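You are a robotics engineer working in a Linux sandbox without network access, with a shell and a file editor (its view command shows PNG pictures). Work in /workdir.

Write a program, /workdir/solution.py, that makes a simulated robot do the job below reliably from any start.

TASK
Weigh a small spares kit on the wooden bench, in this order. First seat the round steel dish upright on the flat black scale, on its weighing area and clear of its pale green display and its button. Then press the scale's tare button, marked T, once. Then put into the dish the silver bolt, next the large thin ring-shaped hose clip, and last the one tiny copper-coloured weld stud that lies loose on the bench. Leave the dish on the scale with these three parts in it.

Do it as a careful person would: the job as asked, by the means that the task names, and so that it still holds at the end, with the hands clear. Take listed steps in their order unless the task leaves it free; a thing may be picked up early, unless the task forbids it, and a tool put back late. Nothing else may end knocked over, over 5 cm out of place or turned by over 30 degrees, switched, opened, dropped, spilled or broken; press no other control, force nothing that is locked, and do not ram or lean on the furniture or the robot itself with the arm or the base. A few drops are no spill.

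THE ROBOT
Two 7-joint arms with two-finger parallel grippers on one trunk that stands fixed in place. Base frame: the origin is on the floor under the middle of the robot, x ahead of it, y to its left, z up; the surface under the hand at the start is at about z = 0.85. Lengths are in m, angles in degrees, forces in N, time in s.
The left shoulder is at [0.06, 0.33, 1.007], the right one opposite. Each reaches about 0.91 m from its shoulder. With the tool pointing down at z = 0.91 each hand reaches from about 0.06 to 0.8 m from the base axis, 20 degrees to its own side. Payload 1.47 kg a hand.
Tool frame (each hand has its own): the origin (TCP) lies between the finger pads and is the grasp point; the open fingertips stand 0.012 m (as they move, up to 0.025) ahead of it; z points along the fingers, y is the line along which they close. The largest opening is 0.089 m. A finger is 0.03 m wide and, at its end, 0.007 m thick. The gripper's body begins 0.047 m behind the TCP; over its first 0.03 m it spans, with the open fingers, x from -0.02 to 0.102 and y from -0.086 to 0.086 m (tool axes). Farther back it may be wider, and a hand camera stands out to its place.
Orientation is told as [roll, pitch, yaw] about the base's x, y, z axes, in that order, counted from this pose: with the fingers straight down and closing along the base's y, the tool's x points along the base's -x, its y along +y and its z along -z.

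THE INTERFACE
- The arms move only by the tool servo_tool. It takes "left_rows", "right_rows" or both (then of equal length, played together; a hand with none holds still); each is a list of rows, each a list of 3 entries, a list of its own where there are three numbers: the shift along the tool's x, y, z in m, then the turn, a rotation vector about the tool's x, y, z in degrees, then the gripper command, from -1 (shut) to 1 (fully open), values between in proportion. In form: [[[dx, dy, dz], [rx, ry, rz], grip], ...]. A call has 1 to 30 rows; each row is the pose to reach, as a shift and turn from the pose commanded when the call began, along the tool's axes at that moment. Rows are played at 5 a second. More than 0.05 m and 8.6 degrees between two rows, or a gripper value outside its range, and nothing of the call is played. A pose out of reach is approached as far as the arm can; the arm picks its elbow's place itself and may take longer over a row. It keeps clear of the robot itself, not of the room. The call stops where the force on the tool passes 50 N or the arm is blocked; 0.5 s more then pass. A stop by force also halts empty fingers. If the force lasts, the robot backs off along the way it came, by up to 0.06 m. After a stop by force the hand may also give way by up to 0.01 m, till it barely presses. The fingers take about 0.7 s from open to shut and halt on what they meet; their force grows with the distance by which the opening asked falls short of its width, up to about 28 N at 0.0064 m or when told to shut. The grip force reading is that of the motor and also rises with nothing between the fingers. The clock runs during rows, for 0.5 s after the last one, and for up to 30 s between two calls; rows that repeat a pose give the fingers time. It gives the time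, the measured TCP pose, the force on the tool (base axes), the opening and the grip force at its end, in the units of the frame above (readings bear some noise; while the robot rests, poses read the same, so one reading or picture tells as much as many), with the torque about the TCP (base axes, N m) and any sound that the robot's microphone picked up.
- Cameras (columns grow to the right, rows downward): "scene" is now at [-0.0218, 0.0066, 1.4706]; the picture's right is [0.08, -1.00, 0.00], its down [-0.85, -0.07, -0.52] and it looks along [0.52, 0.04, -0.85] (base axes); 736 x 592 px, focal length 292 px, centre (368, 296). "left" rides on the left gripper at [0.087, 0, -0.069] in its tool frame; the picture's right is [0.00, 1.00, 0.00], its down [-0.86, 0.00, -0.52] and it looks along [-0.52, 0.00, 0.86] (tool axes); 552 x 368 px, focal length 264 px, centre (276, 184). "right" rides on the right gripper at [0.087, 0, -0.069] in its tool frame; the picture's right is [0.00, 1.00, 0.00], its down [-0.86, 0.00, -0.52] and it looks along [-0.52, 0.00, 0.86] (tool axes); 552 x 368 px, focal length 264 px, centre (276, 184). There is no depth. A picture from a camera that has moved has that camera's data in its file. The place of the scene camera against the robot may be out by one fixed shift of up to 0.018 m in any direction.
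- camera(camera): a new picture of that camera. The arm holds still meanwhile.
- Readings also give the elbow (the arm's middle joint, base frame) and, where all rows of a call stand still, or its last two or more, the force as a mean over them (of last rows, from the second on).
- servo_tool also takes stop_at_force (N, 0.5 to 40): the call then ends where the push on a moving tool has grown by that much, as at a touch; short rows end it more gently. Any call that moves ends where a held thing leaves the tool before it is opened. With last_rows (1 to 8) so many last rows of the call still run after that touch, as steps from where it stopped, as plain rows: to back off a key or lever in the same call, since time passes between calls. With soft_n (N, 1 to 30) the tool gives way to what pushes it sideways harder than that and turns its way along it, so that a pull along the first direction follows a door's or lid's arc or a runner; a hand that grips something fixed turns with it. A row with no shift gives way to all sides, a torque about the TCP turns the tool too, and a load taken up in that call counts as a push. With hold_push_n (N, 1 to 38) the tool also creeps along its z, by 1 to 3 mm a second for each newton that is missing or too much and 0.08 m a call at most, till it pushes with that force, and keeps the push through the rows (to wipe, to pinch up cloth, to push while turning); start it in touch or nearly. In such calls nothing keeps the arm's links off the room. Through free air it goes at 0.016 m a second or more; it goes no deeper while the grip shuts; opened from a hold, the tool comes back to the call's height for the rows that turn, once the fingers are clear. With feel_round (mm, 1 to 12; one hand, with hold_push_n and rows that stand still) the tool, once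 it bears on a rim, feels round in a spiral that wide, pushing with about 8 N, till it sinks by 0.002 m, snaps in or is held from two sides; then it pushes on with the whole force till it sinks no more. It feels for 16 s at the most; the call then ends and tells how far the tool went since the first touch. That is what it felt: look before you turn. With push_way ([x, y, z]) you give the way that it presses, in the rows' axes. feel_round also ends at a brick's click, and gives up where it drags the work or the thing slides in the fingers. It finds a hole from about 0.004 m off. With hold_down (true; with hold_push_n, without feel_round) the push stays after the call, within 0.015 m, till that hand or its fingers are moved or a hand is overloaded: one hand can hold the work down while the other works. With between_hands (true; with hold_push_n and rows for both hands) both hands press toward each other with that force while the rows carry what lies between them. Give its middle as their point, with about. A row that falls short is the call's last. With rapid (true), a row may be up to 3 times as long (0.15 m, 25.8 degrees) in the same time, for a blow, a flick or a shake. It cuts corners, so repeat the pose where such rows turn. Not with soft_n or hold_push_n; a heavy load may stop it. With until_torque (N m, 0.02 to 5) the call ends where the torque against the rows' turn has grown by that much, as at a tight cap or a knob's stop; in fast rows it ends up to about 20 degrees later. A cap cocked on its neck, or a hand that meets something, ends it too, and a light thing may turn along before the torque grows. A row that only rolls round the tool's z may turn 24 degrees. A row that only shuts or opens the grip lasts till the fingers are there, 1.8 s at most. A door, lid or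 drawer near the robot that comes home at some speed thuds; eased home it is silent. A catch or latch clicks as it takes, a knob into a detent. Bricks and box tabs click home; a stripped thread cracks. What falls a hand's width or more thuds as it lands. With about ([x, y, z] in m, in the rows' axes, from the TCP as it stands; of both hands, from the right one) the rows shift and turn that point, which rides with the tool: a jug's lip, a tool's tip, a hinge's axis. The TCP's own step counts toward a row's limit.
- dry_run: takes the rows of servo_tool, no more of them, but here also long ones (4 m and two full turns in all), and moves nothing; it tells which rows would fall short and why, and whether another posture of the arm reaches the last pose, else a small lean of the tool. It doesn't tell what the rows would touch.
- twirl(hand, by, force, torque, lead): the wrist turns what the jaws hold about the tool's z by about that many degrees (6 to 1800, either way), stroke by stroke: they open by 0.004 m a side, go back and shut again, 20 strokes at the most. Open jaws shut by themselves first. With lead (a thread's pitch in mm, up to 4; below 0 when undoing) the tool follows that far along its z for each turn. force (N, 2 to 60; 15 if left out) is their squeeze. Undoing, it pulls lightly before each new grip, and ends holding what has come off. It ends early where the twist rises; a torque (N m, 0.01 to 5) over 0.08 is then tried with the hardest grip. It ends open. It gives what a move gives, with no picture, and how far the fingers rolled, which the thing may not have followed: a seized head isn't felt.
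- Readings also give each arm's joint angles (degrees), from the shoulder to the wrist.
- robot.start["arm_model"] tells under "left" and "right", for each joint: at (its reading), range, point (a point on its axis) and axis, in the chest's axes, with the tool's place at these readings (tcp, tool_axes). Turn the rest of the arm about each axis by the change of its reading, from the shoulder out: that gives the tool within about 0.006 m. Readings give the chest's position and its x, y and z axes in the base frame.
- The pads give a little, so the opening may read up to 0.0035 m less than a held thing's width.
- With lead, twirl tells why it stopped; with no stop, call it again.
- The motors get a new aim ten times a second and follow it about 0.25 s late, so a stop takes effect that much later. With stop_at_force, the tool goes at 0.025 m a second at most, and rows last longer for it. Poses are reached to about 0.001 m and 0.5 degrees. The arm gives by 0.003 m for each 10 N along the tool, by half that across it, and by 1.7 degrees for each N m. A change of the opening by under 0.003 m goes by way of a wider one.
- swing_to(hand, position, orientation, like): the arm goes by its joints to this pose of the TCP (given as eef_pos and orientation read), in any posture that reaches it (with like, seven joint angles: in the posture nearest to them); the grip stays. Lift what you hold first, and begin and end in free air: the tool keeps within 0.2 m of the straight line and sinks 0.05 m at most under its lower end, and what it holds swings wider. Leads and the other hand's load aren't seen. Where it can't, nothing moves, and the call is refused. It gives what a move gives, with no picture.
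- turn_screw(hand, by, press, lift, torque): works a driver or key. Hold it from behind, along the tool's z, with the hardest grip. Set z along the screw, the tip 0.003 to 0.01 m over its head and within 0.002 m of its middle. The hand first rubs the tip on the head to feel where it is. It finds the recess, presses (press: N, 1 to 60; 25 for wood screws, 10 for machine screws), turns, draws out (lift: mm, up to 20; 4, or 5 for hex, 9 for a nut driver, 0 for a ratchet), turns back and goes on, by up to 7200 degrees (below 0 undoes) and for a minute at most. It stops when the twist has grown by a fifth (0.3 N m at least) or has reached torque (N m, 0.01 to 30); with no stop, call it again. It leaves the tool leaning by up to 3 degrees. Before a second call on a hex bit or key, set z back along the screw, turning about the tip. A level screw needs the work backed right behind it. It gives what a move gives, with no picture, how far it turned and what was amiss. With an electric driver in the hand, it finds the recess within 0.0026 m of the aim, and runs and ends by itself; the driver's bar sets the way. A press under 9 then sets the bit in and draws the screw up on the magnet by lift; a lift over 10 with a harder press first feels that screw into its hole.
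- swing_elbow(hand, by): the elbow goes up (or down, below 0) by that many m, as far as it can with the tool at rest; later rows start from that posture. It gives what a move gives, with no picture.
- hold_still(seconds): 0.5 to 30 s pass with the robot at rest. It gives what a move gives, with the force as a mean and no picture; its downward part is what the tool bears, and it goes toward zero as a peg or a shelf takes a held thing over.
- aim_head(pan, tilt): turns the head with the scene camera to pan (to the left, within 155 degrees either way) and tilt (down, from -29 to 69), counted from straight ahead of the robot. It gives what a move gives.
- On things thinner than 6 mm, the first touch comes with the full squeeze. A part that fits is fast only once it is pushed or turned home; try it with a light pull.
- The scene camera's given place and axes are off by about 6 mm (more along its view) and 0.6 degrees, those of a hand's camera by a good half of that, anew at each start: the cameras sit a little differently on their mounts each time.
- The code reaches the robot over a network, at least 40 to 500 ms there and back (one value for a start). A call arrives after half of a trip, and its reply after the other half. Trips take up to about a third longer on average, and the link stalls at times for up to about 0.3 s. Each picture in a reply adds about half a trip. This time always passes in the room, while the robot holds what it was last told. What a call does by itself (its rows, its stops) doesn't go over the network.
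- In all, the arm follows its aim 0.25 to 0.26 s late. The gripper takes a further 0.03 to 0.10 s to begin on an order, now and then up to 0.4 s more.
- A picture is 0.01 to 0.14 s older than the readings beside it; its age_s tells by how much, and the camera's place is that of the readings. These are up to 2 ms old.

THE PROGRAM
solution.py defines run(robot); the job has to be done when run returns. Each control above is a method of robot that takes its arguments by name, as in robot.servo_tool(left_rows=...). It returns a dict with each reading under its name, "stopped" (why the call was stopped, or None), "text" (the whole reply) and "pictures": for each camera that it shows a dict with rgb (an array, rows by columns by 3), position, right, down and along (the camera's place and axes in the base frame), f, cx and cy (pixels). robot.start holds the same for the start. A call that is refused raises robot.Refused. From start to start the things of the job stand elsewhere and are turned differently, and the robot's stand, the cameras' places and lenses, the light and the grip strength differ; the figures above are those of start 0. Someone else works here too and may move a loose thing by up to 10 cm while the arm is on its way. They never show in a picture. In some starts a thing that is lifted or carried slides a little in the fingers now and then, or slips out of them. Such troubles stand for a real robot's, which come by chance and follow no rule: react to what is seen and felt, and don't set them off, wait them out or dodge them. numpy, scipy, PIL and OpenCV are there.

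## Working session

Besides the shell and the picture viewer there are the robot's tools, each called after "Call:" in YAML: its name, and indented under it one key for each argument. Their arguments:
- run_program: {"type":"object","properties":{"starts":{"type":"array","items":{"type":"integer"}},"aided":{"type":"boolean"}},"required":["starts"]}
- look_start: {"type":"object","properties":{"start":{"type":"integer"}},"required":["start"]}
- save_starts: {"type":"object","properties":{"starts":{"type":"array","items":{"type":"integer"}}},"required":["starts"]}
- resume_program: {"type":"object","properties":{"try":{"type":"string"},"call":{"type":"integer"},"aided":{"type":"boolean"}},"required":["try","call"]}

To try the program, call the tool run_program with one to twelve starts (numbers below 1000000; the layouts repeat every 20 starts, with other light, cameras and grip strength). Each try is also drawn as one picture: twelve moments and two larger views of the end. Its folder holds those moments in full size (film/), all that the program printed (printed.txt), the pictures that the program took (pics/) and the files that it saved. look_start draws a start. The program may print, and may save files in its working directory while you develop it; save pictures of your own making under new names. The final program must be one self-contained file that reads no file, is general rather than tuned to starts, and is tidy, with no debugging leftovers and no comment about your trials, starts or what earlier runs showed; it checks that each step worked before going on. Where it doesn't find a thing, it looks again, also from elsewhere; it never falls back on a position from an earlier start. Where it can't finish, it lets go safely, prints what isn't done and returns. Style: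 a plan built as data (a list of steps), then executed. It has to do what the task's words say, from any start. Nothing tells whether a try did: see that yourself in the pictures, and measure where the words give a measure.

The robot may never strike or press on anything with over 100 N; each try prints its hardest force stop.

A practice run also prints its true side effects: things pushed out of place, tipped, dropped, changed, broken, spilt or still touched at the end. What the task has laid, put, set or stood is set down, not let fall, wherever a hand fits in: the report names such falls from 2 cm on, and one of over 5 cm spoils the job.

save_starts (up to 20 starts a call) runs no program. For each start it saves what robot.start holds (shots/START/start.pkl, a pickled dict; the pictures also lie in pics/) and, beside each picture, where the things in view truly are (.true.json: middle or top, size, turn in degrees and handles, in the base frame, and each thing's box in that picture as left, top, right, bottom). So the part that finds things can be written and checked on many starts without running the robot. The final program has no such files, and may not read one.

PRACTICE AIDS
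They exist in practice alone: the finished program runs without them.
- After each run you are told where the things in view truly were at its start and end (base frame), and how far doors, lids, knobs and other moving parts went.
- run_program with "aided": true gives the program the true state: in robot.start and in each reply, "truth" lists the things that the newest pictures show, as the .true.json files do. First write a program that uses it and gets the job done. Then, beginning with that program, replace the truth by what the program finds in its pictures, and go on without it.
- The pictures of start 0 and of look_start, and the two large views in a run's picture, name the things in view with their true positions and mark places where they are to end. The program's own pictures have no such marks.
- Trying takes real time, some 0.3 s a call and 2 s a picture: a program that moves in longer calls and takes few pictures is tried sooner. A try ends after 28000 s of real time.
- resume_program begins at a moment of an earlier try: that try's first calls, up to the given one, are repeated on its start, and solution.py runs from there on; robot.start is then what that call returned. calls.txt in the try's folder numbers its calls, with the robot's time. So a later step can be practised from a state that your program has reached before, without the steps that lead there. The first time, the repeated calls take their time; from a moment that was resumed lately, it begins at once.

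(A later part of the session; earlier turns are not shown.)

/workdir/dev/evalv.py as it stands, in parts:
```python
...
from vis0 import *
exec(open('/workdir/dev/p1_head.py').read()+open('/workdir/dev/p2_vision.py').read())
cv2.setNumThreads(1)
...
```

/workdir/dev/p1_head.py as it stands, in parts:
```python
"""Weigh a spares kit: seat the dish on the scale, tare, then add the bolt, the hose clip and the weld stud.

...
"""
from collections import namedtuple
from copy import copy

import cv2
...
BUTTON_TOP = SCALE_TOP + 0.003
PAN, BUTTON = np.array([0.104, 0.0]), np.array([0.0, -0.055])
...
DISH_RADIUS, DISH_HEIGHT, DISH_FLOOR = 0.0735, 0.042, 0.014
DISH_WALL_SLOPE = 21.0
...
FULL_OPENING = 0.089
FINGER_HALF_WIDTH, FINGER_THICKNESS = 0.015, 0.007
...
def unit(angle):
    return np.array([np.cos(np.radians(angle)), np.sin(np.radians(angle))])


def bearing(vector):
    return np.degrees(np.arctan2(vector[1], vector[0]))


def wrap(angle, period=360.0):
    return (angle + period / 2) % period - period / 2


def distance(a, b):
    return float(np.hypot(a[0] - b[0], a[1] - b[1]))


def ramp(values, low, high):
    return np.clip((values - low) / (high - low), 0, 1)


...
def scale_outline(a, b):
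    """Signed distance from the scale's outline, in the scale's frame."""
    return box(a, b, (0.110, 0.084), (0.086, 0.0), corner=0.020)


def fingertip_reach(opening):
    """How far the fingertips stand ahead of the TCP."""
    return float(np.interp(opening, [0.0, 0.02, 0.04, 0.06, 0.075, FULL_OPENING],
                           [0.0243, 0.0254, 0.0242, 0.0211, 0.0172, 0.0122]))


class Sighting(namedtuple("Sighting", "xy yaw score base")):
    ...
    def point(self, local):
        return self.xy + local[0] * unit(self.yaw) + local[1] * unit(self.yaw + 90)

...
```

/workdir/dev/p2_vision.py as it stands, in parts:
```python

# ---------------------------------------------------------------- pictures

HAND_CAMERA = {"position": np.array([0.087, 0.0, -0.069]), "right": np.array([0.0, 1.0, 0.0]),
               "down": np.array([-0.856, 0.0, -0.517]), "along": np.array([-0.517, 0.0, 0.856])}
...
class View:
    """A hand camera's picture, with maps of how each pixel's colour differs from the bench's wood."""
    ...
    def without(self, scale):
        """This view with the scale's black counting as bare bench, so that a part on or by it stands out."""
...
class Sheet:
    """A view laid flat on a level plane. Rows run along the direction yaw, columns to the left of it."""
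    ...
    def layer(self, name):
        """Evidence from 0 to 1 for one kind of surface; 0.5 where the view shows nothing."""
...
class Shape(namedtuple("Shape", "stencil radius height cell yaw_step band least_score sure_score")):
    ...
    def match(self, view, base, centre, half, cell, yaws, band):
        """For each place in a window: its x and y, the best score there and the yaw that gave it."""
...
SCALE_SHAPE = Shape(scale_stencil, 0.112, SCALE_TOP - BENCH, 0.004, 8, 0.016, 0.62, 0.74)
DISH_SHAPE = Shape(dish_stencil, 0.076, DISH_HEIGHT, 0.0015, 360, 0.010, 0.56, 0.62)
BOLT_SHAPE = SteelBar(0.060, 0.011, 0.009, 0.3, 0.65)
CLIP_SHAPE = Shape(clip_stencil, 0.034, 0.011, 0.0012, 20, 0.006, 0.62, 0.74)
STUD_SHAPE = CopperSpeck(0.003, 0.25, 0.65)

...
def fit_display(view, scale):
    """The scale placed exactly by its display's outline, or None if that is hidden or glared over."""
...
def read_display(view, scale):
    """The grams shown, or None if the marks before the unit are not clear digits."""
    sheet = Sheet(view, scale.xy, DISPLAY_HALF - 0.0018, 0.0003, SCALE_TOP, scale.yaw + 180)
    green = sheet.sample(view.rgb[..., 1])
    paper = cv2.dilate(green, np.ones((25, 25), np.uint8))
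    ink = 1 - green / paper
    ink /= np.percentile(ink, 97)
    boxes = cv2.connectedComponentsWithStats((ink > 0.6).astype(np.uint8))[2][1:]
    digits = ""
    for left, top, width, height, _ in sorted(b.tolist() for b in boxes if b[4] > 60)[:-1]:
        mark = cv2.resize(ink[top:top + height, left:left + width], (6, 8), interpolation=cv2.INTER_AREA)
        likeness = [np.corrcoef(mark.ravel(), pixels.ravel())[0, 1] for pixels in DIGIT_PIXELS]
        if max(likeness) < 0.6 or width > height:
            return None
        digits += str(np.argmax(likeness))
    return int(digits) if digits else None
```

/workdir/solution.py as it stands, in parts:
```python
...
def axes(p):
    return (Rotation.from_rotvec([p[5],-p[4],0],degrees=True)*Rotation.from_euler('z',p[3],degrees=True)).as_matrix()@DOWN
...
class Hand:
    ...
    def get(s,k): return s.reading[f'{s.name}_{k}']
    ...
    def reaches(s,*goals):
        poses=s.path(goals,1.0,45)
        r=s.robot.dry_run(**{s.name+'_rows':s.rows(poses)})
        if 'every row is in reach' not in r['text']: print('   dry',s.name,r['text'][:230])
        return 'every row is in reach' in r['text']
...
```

```bash
cd /workdir && sed -i 's/SteelBar(0.060, 0.011, 0.009, 0.3, 0.65)/SteelBar(0.060, 0.011, 0.009, 0.3, 0.75)/; s/CopperSpeck(0.003, 0.25, 0.65)/CopperSpeck(0.003, 0.3, 0.66)/' dev/p2_vision.py && python3 - <<'E'
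s=open('/workdir/dev/p2_vision.py').read()
s=s.replace('''        if max(likeness) < 0.6 or width > height:
            return None
        digits += str(np.argmax(likeness))
    return int(digits) if digits else None''','''        digits += "-" if width > height else str(np.argmax(likeness)) if max(likeness) > 0.6 else "?"
    return int(digits) if re.fullmatch(r"-?\\d+", digits) else None''')
open('/workdir/dev/p2_vision.py','w').write(s)
h=open('/workdir/dev/p1_head.py').read()
h=h.replace('from collections import namedtuple\nfrom copy import copy\n','import re\nfrom collections import namedtuple\nfrom copy import copy\nfrom itertools import cycle, product\n')
open('/workdir/dev/p1_head.py','w').write(h)
E
cat > dev/p3_motion.py <<'E'


# ---------------------------------------------------------------- the hands

# A pose is [x, y, z, yaw, lean x, lean y]: the place of the shut fingers' tips, the hand's turn about
# the vertical, and how far the fingers lean toward x and y. At yaw 0 they close along y.

NOSE = fingertip_reach(0.0)
WRIST = NOSE + 0.247
TOOL_DOWN = np.diag([-1.0, 1.0, -1.0])
TRANSIT, LOOKOUT = BENCH + 0.168, BENCH + 0.22
LONGEST_STRETCH, EASY_STRETCH = 0.69, 0.47


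class Setback(Exception):
    """Something did not go as planned; the step may be tried again."""


def pose(xy, z, yaw, lean=(0.0, 0.0)):
    return np.array([xy[0], xy[1], z, yaw, lean[0], lean[1]], float)


def tool_axes(p):
    turn = Rotation.from_rotvec([p[5], -p[4], 0], degrees=True) * Rotation.from_euler("z", p[3], degrees=True)
    return turn.as_matrix() @ TOOL_DOWN


def raised(p, by):
    return p + [0, 0, by, 0, 0, 0]


def at_height(p, z):
    return raised(p, z - p[2])


def backed(p, by):
    """The pose drawn back along the fingers."""
    return p - np.r_[by * tool_axes(p)[:, 2], 0, 0, 0]


class Hand:
    """One arm with its gripper and camera."""

    def __init__(self, robot, name, side):
        self.robot, self.name, self.side = robot, name, side
        self.shoulder = np.array([0.06, 0.33 * side, 1.007])
        self.opening = FULL_OPENING
        # The yaw is counted on through whole turns, as the wrist's last joint is.
        place, joints = robot.start[f"{name}_eef_pos"], robot.start[f"{name}_joint angles"]
        self.pose = pose(place, place[2], self.yaw_at(place, joints[6] + 180))
        self.update(robot.start)

    def update(self, reading):
        tool = Rotation.from_euler("xyz", reading[f"{self.name}_orientation"], degrees=True).as_matrix() @ TOOL_DOWN
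        lean = np.degrees(np.arccos(np.clip(-tool[2, 2], -1, 1))) * unit(bearing(tool[:, 2]))
        yaw = -bearing(tool_axes(pose((0, 0), 0, 0, lean)).T @ tool[:, 0])
        self.pose = np.r_[reading[f"{self.name}_eef_pos"] + NOSE * tool[:, 2],
                          self.pose[3] + wrap(yaw - self.pose[3]), lean]
        self.width = reading[f"{self.name}_grip_width"]
        self.heard = reading.get("heard") or ""

    @property
    def holding(self):
        return self.opening == 0 and self.width > 0.0015

    def heading(self, xy):
        return bearing(np.subtract(xy[:2], self.shoulder[:2]))

    def yaw_at(self, xy, turn):
        """The yaw at which the wrist is turned so far outward from the arm's heading."""
        return self.heading(xy) + self.side * turn

    def yaw_along(self, xy, direction):
        """Of the two yaws along a line, the one well within the wrist's range."""
        middle = self.yaw_at(xy, 118)
        return middle + wrap(direction - middle, 180)

    def stretch(self, p):
        return np.linalg.norm(backed(p, WRIST)[:3] - self.shoulder)

    def strain(self, *poses):
        """A cost for how far poses lie from the middle of the arm's reach."""
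        return max(((self.stretch(p) - EASY_STRETCH) / 0.3) ** 4 for p in poses)

    def eased(self, p, toward=None):
        """The pose, leaned outward as far as it takes to bring it within reach."""
        direction = unit(self.heading(p) if toward is None else toward)
        while self.stretch(p) > LONGEST_STRETCH and np.hypot(*p[4:]) < 24:
            p = p + np.r_[0, 0, 0, 0, 2 * direction]
        return p

    def path(self, goals, step, turn=7.5):
        poses, start = [], self.pose
        for goal in goals:
            change = goal - start
            count = int(max(np.linalg.norm(change[:3]) / step, np.hypot(change[3], np.hypot(*change[4:])) / turn)) + 1
            poses += [start + change * k / count for k in range(1, count + 1)]
            start = goal
        return poses

    def call(self, control, poses, **options):
        here, tcp = tool_axes(self.pose), backed(self.pose, NOSE)[:3]
        rows = [[(here.T @ (backed(p, NOSE)[:3] - tcp)).tolist(),
                 Rotation.from_matrix(here.T @ tool_axes(p)).as_rotvec(degrees=True).tolist(),
                 2 * min(self.opening / FULL_OPENING, 1.0) - 1] for p in poses]
        try:
            return control(**{f"{self.name}_rows": rows}, **options)
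        except self.robot.Refused as refusal:
            raise Setback(f"a move was refused: {refusal}") from refusal

    def reaches(self, *goals):
        return "every row is in reach" in self.call(self.robot.dry_run, self.path(goals, 1.0, 60))["text"]

    def play(self, poses, **options):
        """Play rows through the poses, and tell why they stopped early, if they did."""
        was_holding = self.holding
        reading = self.call(self.robot.servo_tool, poses, **options)
        self.pose = poses[-1]
        self.update(reading)
        if was_holding and not self.holding:
            raise Setback("it slipped out of the fingers")
        return reading["stopped"]

    def move(self, *goals, step=0.035):
        poses = self.path(goals, step)
        for first in range(0, len(poses), 20):
            chunk = poses[first:first + 20]
            stopped = self.play(chunk)
            miss = self.pose - chunk[-1]
            if stopped or np.linalg.norm(miss[:3]) > 0.01 or np.linalg.norm(miss[3:]) > 3:
                raise Setback(stopped or "the arm fell short of a pose")

    def feel(self, goal, force=3.0):
        """Go gently toward a pose, and tell whether something was touched on the way."""
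        step = max(0.003, np.linalg.norm((goal - self.pose)[:3]) / 29)
        return bool(self.play(self.path([goal], step), stop_at_force=force))

    def grip(self, opening):
        self.opening = opening
        self.play([self.pose])

    def travel(self, goal, opening):
        """Go to a pose at or over the transit height, rising to that height first."""
        rise = [self.eased(at_height(self.pose, TRANSIT))] if self.pose[2] < TRANSIT - 0.01 else []
        self.opening = opening
        self.move(*rise, self.eased(goal))

    def let_go(self):
        """Open a little and draw the fingers straight out."""
        if self.holding:
            self.grip(self.width + (0.020 if self.width < 0.0045 else 0.010))
        self.move(backed(self.pose, 0.05), step=0.02)

    def withdraw(self):
        """Set down whatever is held, right where it is, and get clear."""
        if self.holding:
            self.feel(at_height(self.pose, BENCH - 0.005))
        if self.pose[2] < TRANSIT - 0.05:
            self.let_go()

    def park(self):
        place = (0.40, 0.45 * self.side)
        if distance(self.pose, place) > 0.02:
            self.travel(pose(place, LOOKOUT, self.yaw_at(place, 45)), FULL_OPENING)

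    def look(self):
        return View(self.robot.camera(camera=self.name)["pictures"][self.name], self.width)
E
cat > dev/p4_job.py <<'E'


# ---------------------------------------------------------------- the things

# A grip: the hand's yaw against the part's, the width held, the hand's yaw in the dish, and a cost.
Grip = namedtuple("Grip", "turn width dish_yaw cost")
# The spot is where a part goes in the dish, from its middle, along the scale's axes.
Thing = namedtuple("Thing", "name shape grips spot", defaults=((), None))

SCALE = Thing("scale", SCALE_SHAPE)
DISH = Thing("dish", DISH_SHAPE)
BOLT = Thing("bolt", BOLT_SHAPE, (Grip(0, 0.010, 90, 0.0), Grip(90, 0.058, 15, 1.5)), (-0.026, 0.0))
CLIP = Thing("hose clip", CLIP_SHAPE, (Grip(0, 0.042, 20, 0.0), Grip(30, 0.042, 20, 0.2), Grip(-30, 0.042, 20, 0.2),
                                       Grip(90, 0.049, 20, 1.0)), (0.017, 0.008))
STUD = Thing("weld stud", STUD_SHAPE, (Grip(0, 0.006, 60, 0.0), Grip(90, 0.013, 60, 0.8)), (0.006, -0.033))

LOOKOUTS = [(0.34, 0.18), (0.34, -0.18), (0.48, -0.36), (0.54, -0.12), (0.54, 0.14), (0.46, 0.34), (0.36, 0.0)]
SCALE_VIEWPOINTS = [(0.03, 0.0), (0.01, 0.03), (0.02, -0.04)]


def best(sightings):
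    return max(sightings, key=lambda sighting: sighting.score, default=None)


class Cell:
    """The robot at the bench, and what it has seen so far."""

    def __init__(self, robot):
        self.hands = [Hand(robot, "left", 1), Hand(robot, "right", -1)]
        self.hand = self.hands[0]
        self.seen = {}
        self.overviews = []
        self.viewpoints = cycle(SCALE_VIEWPOINTS)
        self.search_turns = cycle([35, 100, 165])
        self.search_turn = next(self.search_turns)
        self.view = None
        self.grams = self.grams_before = None
        self.dish_offset = np.inf
        self.dropped = None
        self.clicked = False
        self.bumps = []

    @property
    def scale(self):
        return self.seen.get(SCALE)

    def use(self, hand):
        """Make a hand the working one, with the other out of its way."""
        for other in self.hands:
            if other is not hand:
                other.park()
        self.hand = hand
        return hand

    def look_at(self, xy, height=TRANSIT, turn=35):
        """A view of a place from above, by the hand that suits it."""
        def viewpoint(hand):
            yaw = hand.yaw_at(xy, turn)
            return pose(xy - 0.02 * unit(yaw), height, yaw)

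        hand = self.use(min(self.hands, key=lambda h: h.strain(viewpoint(h)) + 0.25 * (h is not self.hand)))
        hand.travel(viewpoint(hand), FULL_OPENING)
        self.view = hand.look()
        return self.view

    def find(self, thing, view, near=None, reach=0.32):
        """Sightings of a thing in a view, on the bench or, where it may be there, on the scale."""
        if near is None:
            near = view.camera["position"][:2] + 0.2 * view.camera["along"][:2]
        if thing is SCALE:
            return thing.shape.find(view, near, reach, BENCH)
        if thing is not DISH:
            view = view.without(self.scale)
        found = []
        for base in (BENCH, SCALE_TOP) if thing in (DISH, self.dropped) else (BENCH,):
            for sighting in thing.shape.find(view, near, reach, base):
                on_scale = scale_outline(*self.scale.local(*sighting.xy)) < 0.003
                in_dish = thing is not DISH and distance(sighting.xy, self.seen[DISH].xy) < DISH_RADIUS
                if on_scale == (base == SCALE_TOP) and not in_dish:
                    found.append(sighting)
        return found

    def leads(self, thing):
        """Places where a thing may be: where it was last, then what the overviews show, then new overviews."""
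        if thing in self.seen:
            yield self.seen[thing]
        yield from sorted((s for view in self.overviews[-4:] for s in self.find(thing, view)), key=lambda s: -s.score)
        for xy in LOOKOUTS:
            self.overviews.append(self.look_at(xy, LOOKOUT, self.search_turn))
            yield from sorted(self.find(thing, self.view), key=lambda s: -s.score)

    def locate(self, thing):
        """See a thing from close by. A doubtful match is taken only when no lead gives a sure one."""
        looked, matches = [], []
        for lead in self.leads(thing):
            while lead and all(distance(lead.xy, xy) > 0.03 for xy in looked):
                looked.append(lead.xy)
                lead = best(self.find(thing, self.look_at(lead.xy, turn=self.search_turn), lead.xy, 0.14))
                if lead and distance(lead.xy, looked[-1]) <= 0.03:
                    matches.append((lead, self.view))
            if any(match.score >= thing.shape.sure_score for match, _ in matches):
                break
        else:
            self.search_turn = next(self.search_turns)
        if not matches:
            raise Setback(f"the {thing.name} is nowhere to be seen")
        self.seen[thing], self.view = max(matches, key=lambda match: match[0].score)
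        return self.seen[thing]

    def survey(self):
        self.overviews = [self.look_at(xy, LOOKOUT) for xy in LOOKOUTS[:2]]

    def inspect_scale(self):
        """Fix the scale's place, read its display and measure how far the dish is from the pan's middle."""
        for _ in range(3 * len(SCALE_VIEWPOINTS)):
            known = self.scale or self.locate(SCALE)
            view = self.look_at(known.point(next(self.viewpoints)))
            rough = best(self.find(SCALE, view, known.xy, 0.03))
            if not rough:
                self.locate(SCALE)
            scale = rough and fit_display(view, rough)
            grams = scale and read_display(view, scale)
            if grams is not None:
                self.seen[SCALE], self.grams = scale, grams
                dish = best(DISH_SHAPE.find(view, scale.point(PAN), 0.03, SCALE_TOP))
                self.dish_offset = distance(dish.xy, scale.point(PAN)) if dish else np.inf
                if dish:
                    self.seen[DISH] = dish
                return
        raise Setback("the scale's display cannot be read")

    def choose(self, options):
        """Of (cost, hand, poses, ...) options, the cheapest that its hand can reach and that has not hit anything."""
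        def cost(option):
            grasp = option[2][1]
            return option[0] + sum(3.0 for bump in self.bumps
                                   if distance(bump, grasp) < 0.02 and abs(wrap(bump[3] - grasp[3], 180)) < 15)

        for option in sorted(options, key=cost):
            if self.use(option[1]).reaches(*option[2]):
                return option[1:]
        raise Setback("no hand reaches it")

    def descend(self, goal):
        """Lower the empty hand to a pose, giving up at the first touch."""
        if self.hand.feel(goal, force=4.0) and np.linalg.norm((self.hand.pose - goal)[:3]) > 0.004:
            self.bumps.append(goal)
            raise Setback("the hand met something on its way down")

    def look_again(self, thing, tolerance):
        """A last look from low down: how far the thing is from where it was seen."""
        before = self.seen[thing]
        now = best(self.find(thing, self.hand.look(), before.xy, 0.02))
        if not now or distance(now.xy, before.xy) > tolerance:
            raise Setback(f"the {thing.name} is not where it was seen")
        return now.xy - before.xy


# ---------------------------------------------------------------- the steps

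def rim_grasp(hand, centre, base, direction):
    """The pose that pinches the dish's wall in a direction from its middle, with the fingers along the wall."""
    xy = centre + 0.064 * unit(direction)
    return pose(xy, base + 0.022, hand.yaw_along(xy, direction + 90), -DISH_WALL_SLOPE * unit(direction))


def seat_dish(cell, tolerance):
    dish, pan = cell.locate(DISH), cell.scale.point(PAN)
    if dish.base == SCALE_TOP and distance(dish.xy, pan) < tolerance / 2:
        return
    options = []
    for hand, direction in product(cell.hands, range(170, 251, 10)):
        grasp, seat = rim_grasp(hand, dish.xy, dish.base, direction), rim_grasp(hand, pan, SCALE_TOP, direction)
        gap = scale_outline(*cell.scale.local(*(dish.xy + 0.09 * unit(direction))))
        cost = (hand.strain(grasp, raised(seat, 0.03)) + abs(wrap(direction - 180 - hand.heading(dish.xy))) / 200
                + 2 * (dish.base == BENCH) * ramp(gap, 0.03, 0.01) + 0.1 * (hand is not cell.hand))
        options.append((cost, hand, [at_height(backed(grasp, 0.05), TRANSIT), grasp, seat]))
    hand, (over, grasp, seat) = cell.choose(options)

    hand.travel(over, opening=0.036)
    cell.descend(backed(grasp, 0.05))
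    grasp[:2] += cell.look_again(DISH, 0.012)
    hand.move(backed(grasp, 0.04))
    cell.descend(grasp)
    hand.grip(0)
    if not 0.0015 < hand.width < 0.012:
        raise Setback("the fingers missed the dish's wall")

    carry = seat[2] + 0.026
    try:
        hand.move(at_height(grasp, carry), step=0.01)
        hand.move(at_height(seat, carry), step=0.02)
        if not hand.feel(raised(seat, -0.01), force=2.5):
            raise Setback("the scale is not under the dish")
    finally:
        cell.seen[DISH] = dish._replace(xy=dish.xy + (hand.pose - grasp)[:2])
    hand.let_go()


def press_tare(cell):
    if cell.clicked:
        return
    button, hand = cell.scale.point(BUTTON), cell.hand
    touch = hand.eased(pose(button, BUTTON_TOP, hand.yaw_at(button, 35)))
    hand.travel(at_height(touch, TRANSIT), opening=0)
    hand.move(raised(touch, 0.06))
    cell.descend(raised(touch, 0.010))
    stroke = hand.path([raised(touch, -0.008)], 0.002)
    hand.play(stroke + [raised(stroke[-1], 0.01), raised(stroke[-1], 0.03)], stop_at_force=4, last_rows=2)
    cell.clicked = "click" in hand.heard


def crowding(cell, sighting, grasp, opening):
    """The share of the ground under the open fingers that something else takes up."""
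    view, shares = cell.view.without(cell.scale), []
    for side in (1, -1):
        middle = grasp[:2] + side * (opening / 2 + 0.007) * unit(grasp[3] + 90)
        sheet = Sheet(view, middle, (FINGER_HALF_WIDTH + 0.004, 0.008), 0.001, sighting.base + 0.005, grasp[3])
        a, b = cell.scale.local(sheet.x, sheet.y)
        barred = scale_outline(a, b) < 0.002 if sighting.base == BENCH else np.hypot(a - BUTTON[0], b - BUTTON[1]) < 0.012
        barred |= np.hypot(sheet.x - cell.seen[DISH].xy[0], sheet.y - cell.seen[DISH].xy[1]) < DISH_RADIUS + 0.004
        shares.append(np.mean(np.where(barred, 3.0, sheet.layer("bare") < 0.4)))
    return sum(shares)


def dish_pose(cell, hand, part, grip):
    """The pose that holds a part just over the dish's rim, above its spot."""
    xy = cell.scale._replace(xy=cell.seen[DISH].xy).point(part.spot)
    return hand.eased(pose(xy, SCALE_TOP + DISH_HEIGHT + 0.014, cell.scale.yaw + hand.side * grip.dish_yaw),
                      toward=cell.scale.yaw)


def route(cell, hand, grasp, over_dish):
    """Low waypoints from a grasp to the dish, from its side, so that nothing passes over the scale's button."""
    a, b = cell.scale.local(*grasp[:2])
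    flank = 0.12 * (np.sign(b) if abs(b) > 0.03 else hand.side)
    if distance(grasp, cell.seen[DISH].xy) < 0.14:
        return [hand.eased(at_height(grasp, over_dish[2])), over_dish]
    corner = [((min(a, -0.05), flank), BENCH + 0.04)] if abs(b) < 0.11 else []
    return [hand.eased(at_height(grasp, BENCH + 0.04)),
            *(hand.eased(pose(cell.scale.point(local), z, over_dish[3]))
              for local, z in corner + [((0.06, flank), over_dish[2])]), over_dish]


def pick_up(cell, part):
    """Take a part between the fingers; gives the grip and the way to the dish."""
    sighting = cell.locate(part)
    options = []
    for hand, grip, (margin, slide, cost) in product(cell.hands, part.grips, FINGER_PLACINGS):
        yaw = hand.yaw_along(sighting.xy, sighting.yaw + grip.turn)
        grasp = hand.eased(pose(sighting.xy + slide * unit(yaw), sighting.base, yaw))
        over_dish, opening = dish_pose(cell, hand, part, grip), grip.width + margin
        cost += (grip.cost + 10 * crowding(cell, sighting, grasp, opening) + hand.strain(grasp)
                 + np.hypot(*over_dish[4:]) / 40 + 0.1 * (hand is not cell.hand))
        poses = [hand.eased(at_height(grasp, TRANSIT)), grasp, *route(cell, hand, grasp, over_dish)]
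        options.append((cost, hand, poses, grip, opening))
    hand, (over, grasp, *way), grip, opening = cell.choose(options)

    hand.travel(over, opening)
    cell.descend(raised(grasp, 0.035))
    across = unit(grasp[3] + 90)
    grasp[:2] += across * (across @ cell.look_again(part, 0.016))
    hand.move(raised(grasp, 0.025))
    ground = grasp[2] + fingertip_reach(opening) - NOSE
    hand.feel(at_height(grasp, ground - 0.008))
    if hand.pose[2] > ground + 0.004 + opening * np.sin(np.radians(np.hypot(*grasp[4:]))) / 2:
        cell.bumps.append(grasp)
        raise Setback("a finger came down on something")
    # The fingertips swing forward as they shut.
    hand.move(raised(hand.pose, max(fingertip_reach(grip.width) - fingertip_reach(opening), 0) + 0.0006))
    hand.grip(0)
    if not grip.width / 2 < hand.width < grip.width + 0.01:
        raise Setback(f"the fingers did not close on the {part.name}")
    return grip, way


# How much wider than a part the fingers open, how far they stand off its middle along their width, and a cost.
FINGER_PLACINGS = [(0.024, 0.0, 0.0), (0.024, 0.008, 0.3), (0.024, -0.008, 0.3),
                   (0.012, 0.0, 0.4), (0.012, 0.008, 0.7), (0.012, -0.008, 0.7)]


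def add_part(cell, part):
    if not dish_is_seated(cell, SEAT_LIMIT):
        return seat_dish(cell, SEAT_AIM)
    grip, way = pick_up(cell, part)
    hand = cell.hand
    cell.dropped = part
    try:
        hand.move(way[0], step=0.012)
        hand.move(*way[1:], step=0.025)
        dish = best(DISH_SHAPE.find(hand.look(), cell.seen[DISH].xy, 0.015, SCALE_TOP))
        if not dish:
            hand.move(*way[-2::-1], step=0.025)
            raise Setback("the dish is not where it was seen")
        cell.seen[DISH] = dish
        floor = at_height(dish_pose(cell, hand, part, grip), SCALE_TOP + DISH_FLOOR)
        if not hand.feel(raised(floor, -0.008), force=2.5):
            raise Setback("the dish's floor was not felt")
    finally:
        cell.seen[part] = cell.seen[part]._replace(xy=hand.pose[:2])
    hand.move(raised(hand.pose, 0.001))
    hand.let_go()
    cell.dropped = None


def dish_is_seated(cell, tolerance):
    return cell.dish_offset < tolerance


def is_tared(cell):
    return cell.grams == 0


def part_is_in_dish(cell, part):
    """The reading has gone up, and not from a dropped part that lies on the scale beside the dish."""
    beside = cell.dropped is part and any(sighting.base == SCALE_TOP and sighting.score >= part.shape.sure_score
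                                          for sighting in cell.find(part, cell.view))
    return cell.grams > cell.grams_before and not beside


# ---------------------------------------------------------------- the plan

Step = namedtuple("Step", "words act is_done arguments")

SEAT_AIM, SEAT_LIMIT = 0.008, 0.012
TRIES = 8

PLAN = [
    Step("seat the dish on the scale", seat_dish, dish_is_seated, [SEAT_AIM]),
    Step("press the tare button", press_tare, is_tared, []),
    Step("put the bolt into the dish", add_part, part_is_in_dish, [BOLT]),
    Step("put the hose clip into the dish", add_part, part_is_in_dish, [CLIP]),
    Step("put the weld stud into the dish", add_part, part_is_in_dish, [STUD]),
    Step("leave the dish on the scale", seat_dish, dish_is_seated, [SEAT_LIMIT]),
]


def carry_out(cell, step):
    """Try a step until a look at the scale shows that it is done."""
    cell.grams_before = cell.grams
    for _ in range(TRIES):
        if step.is_done(cell, *step.arguments):
            return
        try:
            step.act(cell, *step.arguments)
        except Setback as setback:
            print(f"{step.words}: {setback}")
            with suppress(Setback):
                cell.hand.withdraw()
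        cell.inspect_scale()
    if not step.is_done(cell, *step.arguments):
        raise Setback(f"{TRIES} tries did not do it")


def run(robot):
    cell, to_do = Cell(robot), list(PLAN)
    try:
        cell.survey()
        cell.inspect_scale()
        while to_do:
            carry_out(cell, to_do[0])
            print(f"Done: {to_do.pop(0).words}; the scale reads {cell.grams} g")
    except Setback as setback:
        print(f"Stopped, as {setback}. Not done: {'; '.join(step.words for step in to_do)}")
    for hand in cell.hands:
        with suppress(Setback):
            hand.withdraw()
            hand.park()
E
sed -i 's/^from copy import copy/from contextlib import suppress\nfrom copy import copy/' dev/p1_head.py
cat > dev/spy.py <<'E'


# ======== development harness (not part of the final program)
import pickle, sys, contextlib, traceback, time
class Spy:
    def __init__(s,robot):
        s.r=robot; s.start=robot.start; s.Refused=robot.Refused; s.T={}; s.last=dict(robot.start); s.n=0; s.log=[]
        s.note(robot.start)
    def note(s,rep):
        for t in rep.get('truth') or []:
            o=s.T.get(t['name']); s.T[t['name']]=t
            if o and 'centre' in t and t['name'] not in('parts dish','parts scale pan','parts scale tare button') and np.linalg.norm(np.subtract(o['centre'],t['centre']))>0.004:
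                print('     truth',s.n,t['name'],o['centre'],'->',t['centre'],t.get('yaw'),t.get('tilt'))
    def where(s):
        f=sys._getframe(2); names=[]; thing=''
        while f:
            if f.f_code.co_name not in('run','_run','call','<module>','carry_out','play','look'): names.append(f.f_code.co_name)
            for k in('thing','part'):
                if not thing and hasattr(f.f_locals.get(k),'name'): thing=f.f_locals[k].name
            if f.f_code.co_name=='run': break
            f=f.f_back
        return '<'.join(names[:3])+(':'+thing if thing else '')
    def __getattr__(s,k):
        def call(**kw):
            w=s.where(); s.n+=1; rep=getattr(s.r,k)(**kw); s.note(rep)
            if k=='camera':
                c=kw['camera']; pic={a:b for a,b in rep['pictures'][c].items() if a!='rgb'}
                s.log.append(dict(n=s.n,tag=w,cam=c,pic=pic,truth=rep.get('truth'),known=dict(s.T),width=s.last.get(c+'_grip_width')))
                print(s.n,'pic',len(s.log)-1,c,w)
            elif k=='dry_run':
                if 'every row' not in rep['text']: print(s.n,'DRY',rep['text'][:220])
            else:
                s.last.update(rep); h='left' if 'left_rows' in kw else 'right'
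                extra=[l[:140] for l in rep['text'].split('\n') if not l.startswith(('t:','left_','right_','chest','head','left joints','right joints','taken'))]
                print(s.n,rep['t'],h,w,rep[h+'_eef_pos'],[round(a) for a in rep[h+'_orientation']],'w',rep[h+'_grip_width'],'gf',rep[h+'_grip_force'],'F',rep[h+'_wrist_force'],[round(j) for j in rep[h+'_joint angles']],*extra)
            return rep
        return call
_run=run
_find=Cell.find
def _spy_find(self,thing,view,near=None,reach=0.32):
    f=_find(self,thing,view,near,reach)
    print('     find',thing.name,reach,[(s.xy.round(3).tolist(),round(float(s.yaw)),round(float(s.score),2),s.base) for s in f]); return f
Cell.find=_spy_find
_insp=Cell.inspect_scale
def _spy_insp(self):
    _insp(self); print('     SCALE',self.scale.xy.round(4),round(self.scale.yaw,1),self.grams,'g offset',round(self.dish_offset,4),round(float(self.seen[DISH].score),2) if DISH in self.seen else None)
Cell.inspect_scale=_spy_insp
def run(robot):
    try:
        with open('out.txt','w') as f, contextlib.redirect_stdout(f):
            spy=Spy(robot)
            try: _run(spy)
            except Exception: traceback.print_exc(file=f); raise
    finally:
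        pickle.dump(spy.log,open('log.pkl','wb'))
        L=open('out.txt').read().split('\n')
        print(' | '.join(l[:110] for l in L if l[:1].isalpha() and not l.startswith('Done')),[l for l in L if l.startswith('Done')][-1:],spy.last['t'],len(spy.log))
E
cat > build.sh <<'E'
#!/bin/bash
cd /workdir; cat dev/p1_head.py dev/p2_vision.py dev/p3_motion.py dev/p4_job.py > dev/final.py
if [ "$1" = final ]; then cp dev/final.py solution.py; else cat dev/final.py dev/spy.py > solution.py; fi
python3 -c "import solution" && wc -l solution.py
E
chmod +x build.sh; ./build.sh
```

```text
970 solution.py
```

Call:
run_program:
  starts: [11,19]
  aided: true

```text
start 11: the program ran to its end; ended at 110 s after 87 calls; force stops 0; side effects: none; picture: runs/007_start11/film.png
truly, at the start (base frame, m): steel parts dish middle [0.56, 0.193, 0.871], turned 9.0 degrees; parts scale pan top [0.618, -0.001, 0.868], turned -90.0 degrees; parts scale tare button middle [0.514, -0.056, 0.869], slid to -0.0 (shut 0.0, open 0.002); bolt middle [0.31, 0.329, 0.859], turned -89.0 degrees; parts dish top [0.56, 0.193, 0.864], turned 9.0 degrees; hose clip middle [0.336, -0.037, 0.856], turned 5.0 degrees; weld stud middle [0.442, -0.142, 0.853], turned -169.0 degrees; parts scale middle [0.6, -0.001, 0.859], turned -90.0 degrees; cross screwdriver middle [0.67, -0.201, 0.865], turned 2.0 degrees; spanner middle [0.67, -0.151, 0.854], turned 0.0 degrees; sample jug middle [0.63, 0.399, 0.922], turned -70.0 degrees
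truly, at the end (base frame, m): steel parts dish middle [0.619, -0.007, 0.889], turned 10.0 degrees; parts scale pan top [0.618, -0.001, 0.868], turned -90.0 degrees; parts scale tare button middle [0.514, -0.056, 0.869], slid to -0.0 (shut 0.0, open 0.002); bolt middle [0.31, 0.329, 0.859], turned -89.0 degrees; parts dish top [0.619, -0.007, 0.882], turned 10.0 degrees; hose clip middle [0.336, -0.037, 0.856], turned 5.0 degrees; weld stud middle [0.442, -0.142, 0.853], turned -169.0 degrees; sample jug middle [0.63, 0.399, 0.922], turned -70.0 degrees; marker pen middle [0.535, -0.59, 0.859], turned -87.0 degrees; cross screwdriver middle [0.67, -0.201, 0.865], turned 2.0 degrees
truly, parts that move: parts scale tare button slides from 0 (shut) to 2 (open) mm: -0 at the start, -0 to -0 on the way, -0 at the end
seat the dish on the scale: the dish is not where it was seen | press the tare button: it slipped out of the fingers | press the tare button: it slipped out of the fingers | press the tare button: it slipped out of the fingers | press the tare button: it slipped out of the fingers | press the tare button: it slipped out of the fingers | press the tare button: it slipped out of the fingers | press the tare button: it slipped out of the fingers | press the tare button: it slipped out of the fingers | Stopped, as 8 tries did not do it. Not done: press the tare button; put the bolt into the dish; put the hose c ['Done: seat the dish on the scale; the scale reads 300 g'] 109.5 32

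start 19: the program ran to its end; ended at 163 s after 95 calls; force stops 0; side effects: none; picture: runs/007_start19/film.png
truly, at the start (base frame, m): steel parts dish middle [0.61, 0.155, 0.871], turned -79.0 degrees; parts scale pan top [0.601, -0.04, 0.868], turned -90.0 degrees; parts scale tare button middle [0.497, -0.095, 0.869], slid to -0.0 (shut 0.0, open 0.002); bolt middle [0.405, 0.137, 0.859], turned 113.0 degrees; parts dish top [0.61, 0.155, 0.864], turned -79.0 degrees; hose clip middle [0.363, -0.127, 0.856], turned 102.0 degrees; weld stud middle [0.348, -0.178, 0.853], turned 43.0 degrees; parts scale middle [0.583, -0.04, 0.859], turned -90.0 degrees; cross screwdriver middle [0.653, -0.24, 0.865], turned 2.0 degrees; spanner middle [0.653, -0.19, 0.854], turned 0.0 degrees; sample jug middle [0.613, 0.36, 0.922], turned -70.0 degrees
truly, at the end (base frame, m): steel parts dish middle [0.603, -0.045, 0.889], turned -76.0 degrees; parts scale pan top [0.601, -0.04, 0.868], turned -90.0 degrees; parts scale tare button middle [0.497, -0.095, 0.869], slid to -0.0 (shut 0.0, open 0.002); bolt middle [0.405, 0.137, 0.859], turned 113.0 degrees; parts dish top [0.603, -0.045, 0.882], turned -76.0 degrees; hose clip middle [0.363, -0.127, 0.856], turned 102.0 degrees; sample jug middle [0.613, 0.36, 0.922], turned -70.0 degrees; marker pen middle [0.585, -0.54, 0.859], turned -87.0 degrees; cross screwdriver middle [0.653, -0.24, 0.865], turned 2.0 degrees; spanner middle [0.653, -0.19, 0.854], turned 0.0 degrees; spare feed rail middle [0.783, -0.42, 0.861], turned -90.0 degrees
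truly, parts that move: parts scale tare button slides from 0 (shut) to 2 (open) mm: -0 at the start, -0 to -0 on the way, -0 at the end
seat the dish on the scale: the dish is not where it was seen | press the tare button: it slipped out of the fingers | press the tare button: it slipped out of the fingers | press the tare button: it slipped out of the fingers | press the tare button: it slipped out of the fingers | press the tare button: it slipped out of the fingers | press the tare button: it slipped out of the fingers | press the tare button: it slipped out of the fingers | press the tare button: it slipped out of the fingers | Stopped, as 8 tries did not do it. Not done: press the tare button; put the bolt into the dish; put the hose c ['Done: seat the dish on the scale; the scale reads 300 g'] 162.3 35
```

```bash
cd /workdir && head -75 runs/007_start19/out.txt | cut -c1-250
```

```text
1 2.8 right move<travel<park [0.4011, -0.4488, 1.0953] [0, 0, -65] w 0.0888 gf 0.1 F [0.7, -0.1, 0.2] [30, -30, -36, 117, -17, 88, -118]
2 7.8 left move<travel<look_at [0.339, 0.4261, 1.1107] [0, 0, -147] w 0.0889 gf 0.0 F [0.1, -0.1, 0.6] [-2, -35, -11, 124, -6, 91, 21]
3 12.7 left move<travel<look_at [0.3268, 0.2472, 1.1018] [0, 0, 65] w 0.0889 gf 0.1 F [-0.2, -0.3, 0.0] [46, -41, -18, 128, -12, 92, -83]
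4 15.2 left move<travel<look_at [0.3199, 0.1779, 1.0937] [0, 0, 7] w 0.0889 gf 0.0 F [-0.2, -0.3, 0.4] [64, -38, -23, 126, -14, 90, -127]
5 pic 0 left look_at<survey
6 18.7 left move<travel<look_at [0.3236, -0.171, 1.096] [0, 0, -26] w 0.0889 gf 0.2 F [-1.3, -0.5, 1.4] [75, 20, -17, 71, 6, 90, -148]
7 pic 1 left look_at<survey
     find scale 0.32 [([0.498, -0.04], 0, 0.87, 0.85)]
     find scale 0.32 [([0.499, -0.046], 0, 0.8, 0.85)]
8 22.5 left move<travel<look_at:scale [0.4777, -0.0368, 1.0419] [0, 0, -5] w 0.0889 gf 0.0 F [-0.5, 0.0, 0.3] [64, 17, -28, 85, 8, 80, -149]
9 pic 2 left look_at<locate<inspect_scale:scale
     find scale 0.14 [([0.501, -0.044], -1, 0.82, 0.85)]
10 24.7 left move<travel<look_at [0.512, -0.0456, 1.0427] [0, 0, -3] w 0.0889 gf 0.2 F [0.8, 0.3, -0.2] [60, 25, -27, 74, 11, 83, -150]
11 pic 3 left look_at<inspect_scale<_spy_insp
     find scale 0.03 [([0.501, -0.043], -1, 0.81, 0.85)]
     SCALE [ 0.5    -0.0438] -0.3 0 g offset inf None
     find dish 0.32 [([0.612, 0.15], 0, 0.78, 0.85)]
     find dish 0.32 []
     truth 12 tub lid [0.943, 0.08, 0.948] -> [0.943, 0.22, 0.948] -80.0 0
12 28.2 left move<travel<look_at:dish [0.5903, 0.1449, 1.042] [0, 0, 17] w 0.0889 gf 0.1 F [-0.4, -0.4, 0.3] [48, 20, -36, 83, 12, 81, -152]
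     truth 13 tub lid [0.943, 0.22, 0.948] -> [0.943, 0.08, 0.948] -73.0 0
     truth 13 tub lid [0.943, 0.08, 0.948] -> [0.943, 0.22, 0.948] -80.0 0
13 pic 4 left look_at<locate<seat_dish:dish
     find dish 0.14 [([0.614, 0.152], 0, 0.91, 0.85)]
     truth 14 tub lid [0.943, 0.22, 0.948] -> [0.943, 0.08, 0.948] -73.0 0
     truth 14 tub lid [0.943, 0.08, 0.948] -> [0.943, 0.22, 0.948] -80.0 0
     truth 15 tub lid [0.943, 0.22, 0.948] -> [0.943, 0.08, 0.948] -73.0 0
15 32.1 left move<travel<seat_dish [0.5255, 0.1682, 1.0408] [-21, 0, 80] w 0.0358 gf 0.0 F [0.0, 0.1, -0.1] [59, -15, -35, 124, -18, 49, -67]
     truth 16 steel parts dish [0.61, 0.155, 0.871] -> [0.626, 0.169, 0.871] -79.0 0
     truth 16 tub lid [0.943, 0.08, 0.948] -> [0.943, 0.22, 0.948] -80.0 0
16 39.0 left feel<descend<seat_dish [0.5252, 0.1679, 0.9406] [-21, 0, 80] w 0.0358 gf 0.1 F [0.2, -0.5, -0.1] [58, -7, -37, 135, -16, 31, -68]
     truth 17 steel parts dish [0.626, 0.169, 0.871] -> [0.658, 0.198, 0.871] -78.0 0
     truth 17 tub lid [0.943, 0.22, 0.948] -> [0.943, 0.08, 0.948] -73.0 0
17 pic 5 left look_again<seat_dish:dish
     find dish 0.02 []
seat the dish on the scale: the dish is not where it was seen
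     truth 18 tub lid [0.943, 0.08, 0.948] -> [0.943, 0.22, 0.948] -80.0 0
     truth 18 tub lid [0.943, 0.22, 0.948] -> [0.943, 0.08, 0.948] -73.0 0
18 41.1 left move<let_go<withdraw [0.5069, 0.1705, 0.9879] [-21, 0, 80] w 0.0358 gf 0.1 F [-0.8, 1.0, -0.1] [56, -16, -33, 134, -20, 40, -64]
19 44.9 left move<travel<look_at [0.4894, -0.0107, 1.0421] [0, 0, -3] w 0.0886 gf 0.1 F [-0.3, 0.3, 0.9] [64, 16, -31, 87, 8, 79, -150]
20 pic 6 left look_at<inspect_scale<_spy_insp
     find scale 0.03 [([0.501, -0.044], -1, 0.87, 0.85)]
21 47.6 left move<travel<look_at [0.5002, -0.0838, 1.0432] [0, 0, -7] w 0.0886 gf 0.0 F [1.1, -0.6, -0.2] [63, 30, -30, 68, 14, 86, -151]
22 pic 7 left look_at<inspect_scale<_spy_insp
     find scale 0.03 [([0.501, -0.044], -1, 0.88, 0.85)]
     SCALE [ 0.5001 -0.0443] -0.2 0 g offset inf 0.91
     truth 23 tub lid [0.943, 0.08, 0.948] -> [0.943, 0.22, 0.948] -80.0 0
23 51.4 left move<travel<look_at:dish [0.5963, 0.1476, 1.0395] [0, 0, 17] w 0.0886 gf 0.0 F [0.5, 0.7, -0.7] [51, 22, -41, 82, 15, 82, -153]
     truth 24 tub lid [0.943, 0.22, 0.948] -> [0.943, 0.08, 0.948] -73.0 0
     truth 24 tub lid [0.943, 0.08, 0.948] -> [0.943, 0.22, 0.948] -80.0 0
24 pic 8 left look_at<locate<seat_dish:dish
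     find dish 0.14 [([0.663, 0.197], 0, 0.86, 0.85)]
     truth 25 tub lid [0.943, 0.22, 0.948] -> [0.943, 0.08, 0.948] -73.0 0
     truth 25 tub lid [0.943, 0.08, 0.948] -> [0.943, 0.36, 0.948] -87.0 0
25 53.5 left move<travel<look_at:dish [0.6451, 0.187, 1.0437] [0, 0, 22] w 0.0886 gf 0.0 F [0.6, -0.6, -0.1] [40, 31, -40, 68, 20, 87, -154]
     truth 26 tub lid [0.943, 0.36, 0.948] -> [0.943, 0.22, 0.948] -80.0 0
     truth 26 tub lid [0.943, 0.22, 0.948] -> [0.943, 0.08, 0.948] -73.0 0
26 pic 9 left look_at<locate<seat_dish:dish
     find dish 0.14 [([0.662, 0.197], 0, 0.86, 0.85)]
     truth 27 tub lid [0.943, 0.08, 0.948] -> [0.943, 0.22, 0.948] -80.0 0
     truth 27 tub lid [0.943, 0.22, 0.948] -> [0.943, 0.08, 0.948] -73.0 0
     truth 28 tub lid [0.943, 0.08, 0.948] -> [0.943, 0.22, 0.948] -80.0 0
     truth 28 tub lid [0.943, 0.22, 0.948] -> [0.943, 0.08, 0.948] -73.0 0
28 57.2 left move<travel<seat_dish [0.571, 0.2127, 1.0417] [-21, 0, 80] w 0.0358 gf 0.1 F [-0.1, -0.4, 0.4] [64, -10, -47, 119, -12, 48, -78]
     truth 29 tub lid [0.943, 0.08, 0.948] -> [0.943, 0.22, 0.948] -80.0 0
     truth 29 tub lid [0.943, 0.22, 0.948] -> [0.943, 0.08, 0.948] -73.0 0
29 64.1 left feel<descend<seat_dish [0.573, 0.2122, 0.94] [-21, 0, 80] w 0.0358 gf 0.2 F [0.7, -0.1, -0.4] [63, 0, -50, 129, -2, 30, -86]
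     truth 30 tub lid [0.943, 0.08, 0.948] -> [0.943, 0.22, 0.948] -80.0 0
     truth 30 tub lid [0.943, 0.22, 0.948] -> [0.943, 0.08, 0.948] -73.0 0
30 pic 10 left look_again<seat_dish:dish
     find dish 0.02 [([0.661, 0.199], 0, 0.77, 0.85)]
     truth 31 tub lid [0.943, 0.08, 0.948] -> [0.943, 0.22, 0.948] -80.0 0
     truth 31 tub lid [0.943, 0.22, 0.948] -> [0.943, 0.08, 0.948] -73.0 0
31 65.8 left move<seat_dish [0.5761, 0.2139, 0.9322] [-21, 0, 80] w 0.0358 gf 0.0 F [-0.2, 0.1, 0.2] [62, 2, -50, 129, 1, 28, -88]
     truth 32 tub lid [0.943, 0.08, 0.948] -> [0.943, 0.22, 0.948] -80.0 0
```

```bash
cd /workdir && python3 - <<'E'
s=open('dev/p3_motion.py').read()
s=s.replace('''    @property
    def holding(self):
        return self.opening == 0 and self.width > 0.0015

''','')
s=s.replace('''        self.opening = FULL_OPENING
        # The yaw''','''        self.opening, self.holding = FULL_OPENING, False
        # The yaw''')
s=s.replace('''        was_holding = self.holding
''','')
s=s.replace('''        if was_holding and not self.holding:
            raise''','''        if self.holding and self.width < EMPTY_WIDTH:
            self.holding = False
            raise''')
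s=s.replace('''        self.opening = opening
        self.play([self.pose])
''','''        self.opening, self.holding = opening, False
        self.play([self.pose])
        self.holding = opening == 0 and self.width >= EMPTY_WIDTH
''')
s=s.replace("LONGEST_STRETCH, EASY_STRETCH = 0.69, 0.47\n","LONGEST_STRETCH, EASY_STRETCH = 0.69, 0.47\nEMPTY_WIDTH = 0.0015\n")
open('dev/p3_motion.py','w').write(s)
s=open('dev/p4_job.py').read()
s=s.replace("if not 0.0015 < hand.width < 0.012:","if not EMPTY_WIDTH < hand.width < 0.012:")
open('dev/p4_job.py','w').write(s)
s=open('dev/spy.py').read()
s=s.replace("not in('parts dish',","not in('tub lid','tub','parts dish',")
s=s.replace("""print(' | '.join(l[:110] for l in L if l[:1].isalpha() and not l.startswith('Done')),[l for l in L if l.startswith('Done')][-1:],spy.last['t'],len(spy.log))""",
"""print(' | '.join(l.split(': ',1)[0][-22:]+':'+l.split(': ',1)[-1][:50] for l in L if l[:1].isalpha() and not l.startswith('Done')),[l[6:] for l in L if l.startswith('Done')][-1:],len(spy.log))""")
open('dev/spy.py','w').write(s)
E
./build.sh; grep -c truth runs/007_start11/out.txt; grep truth runs/007_start11/out.txt | grep -v "tub lid" | cut -c1-150 | head
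```

```text
968 solution.py
14
     truth 14 steel parts dish [0.56, 0.193, 0.871] -> [0.528, 0.266, 0.871] 12.0 0
     truth 32 steel parts dish [0.53, 0.265, 0.872] -> [0.531, 0.265, 0.917] 11.0 1
     truth 33 steel parts dish [0.531, 0.265, 0.917] -> [0.619, -0.006, 0.916] 11.0 1
     truth 34 steel parts dish [0.619, -0.006, 0.916] -> [0.619, -0.007, 0.889] 10.0 0
```

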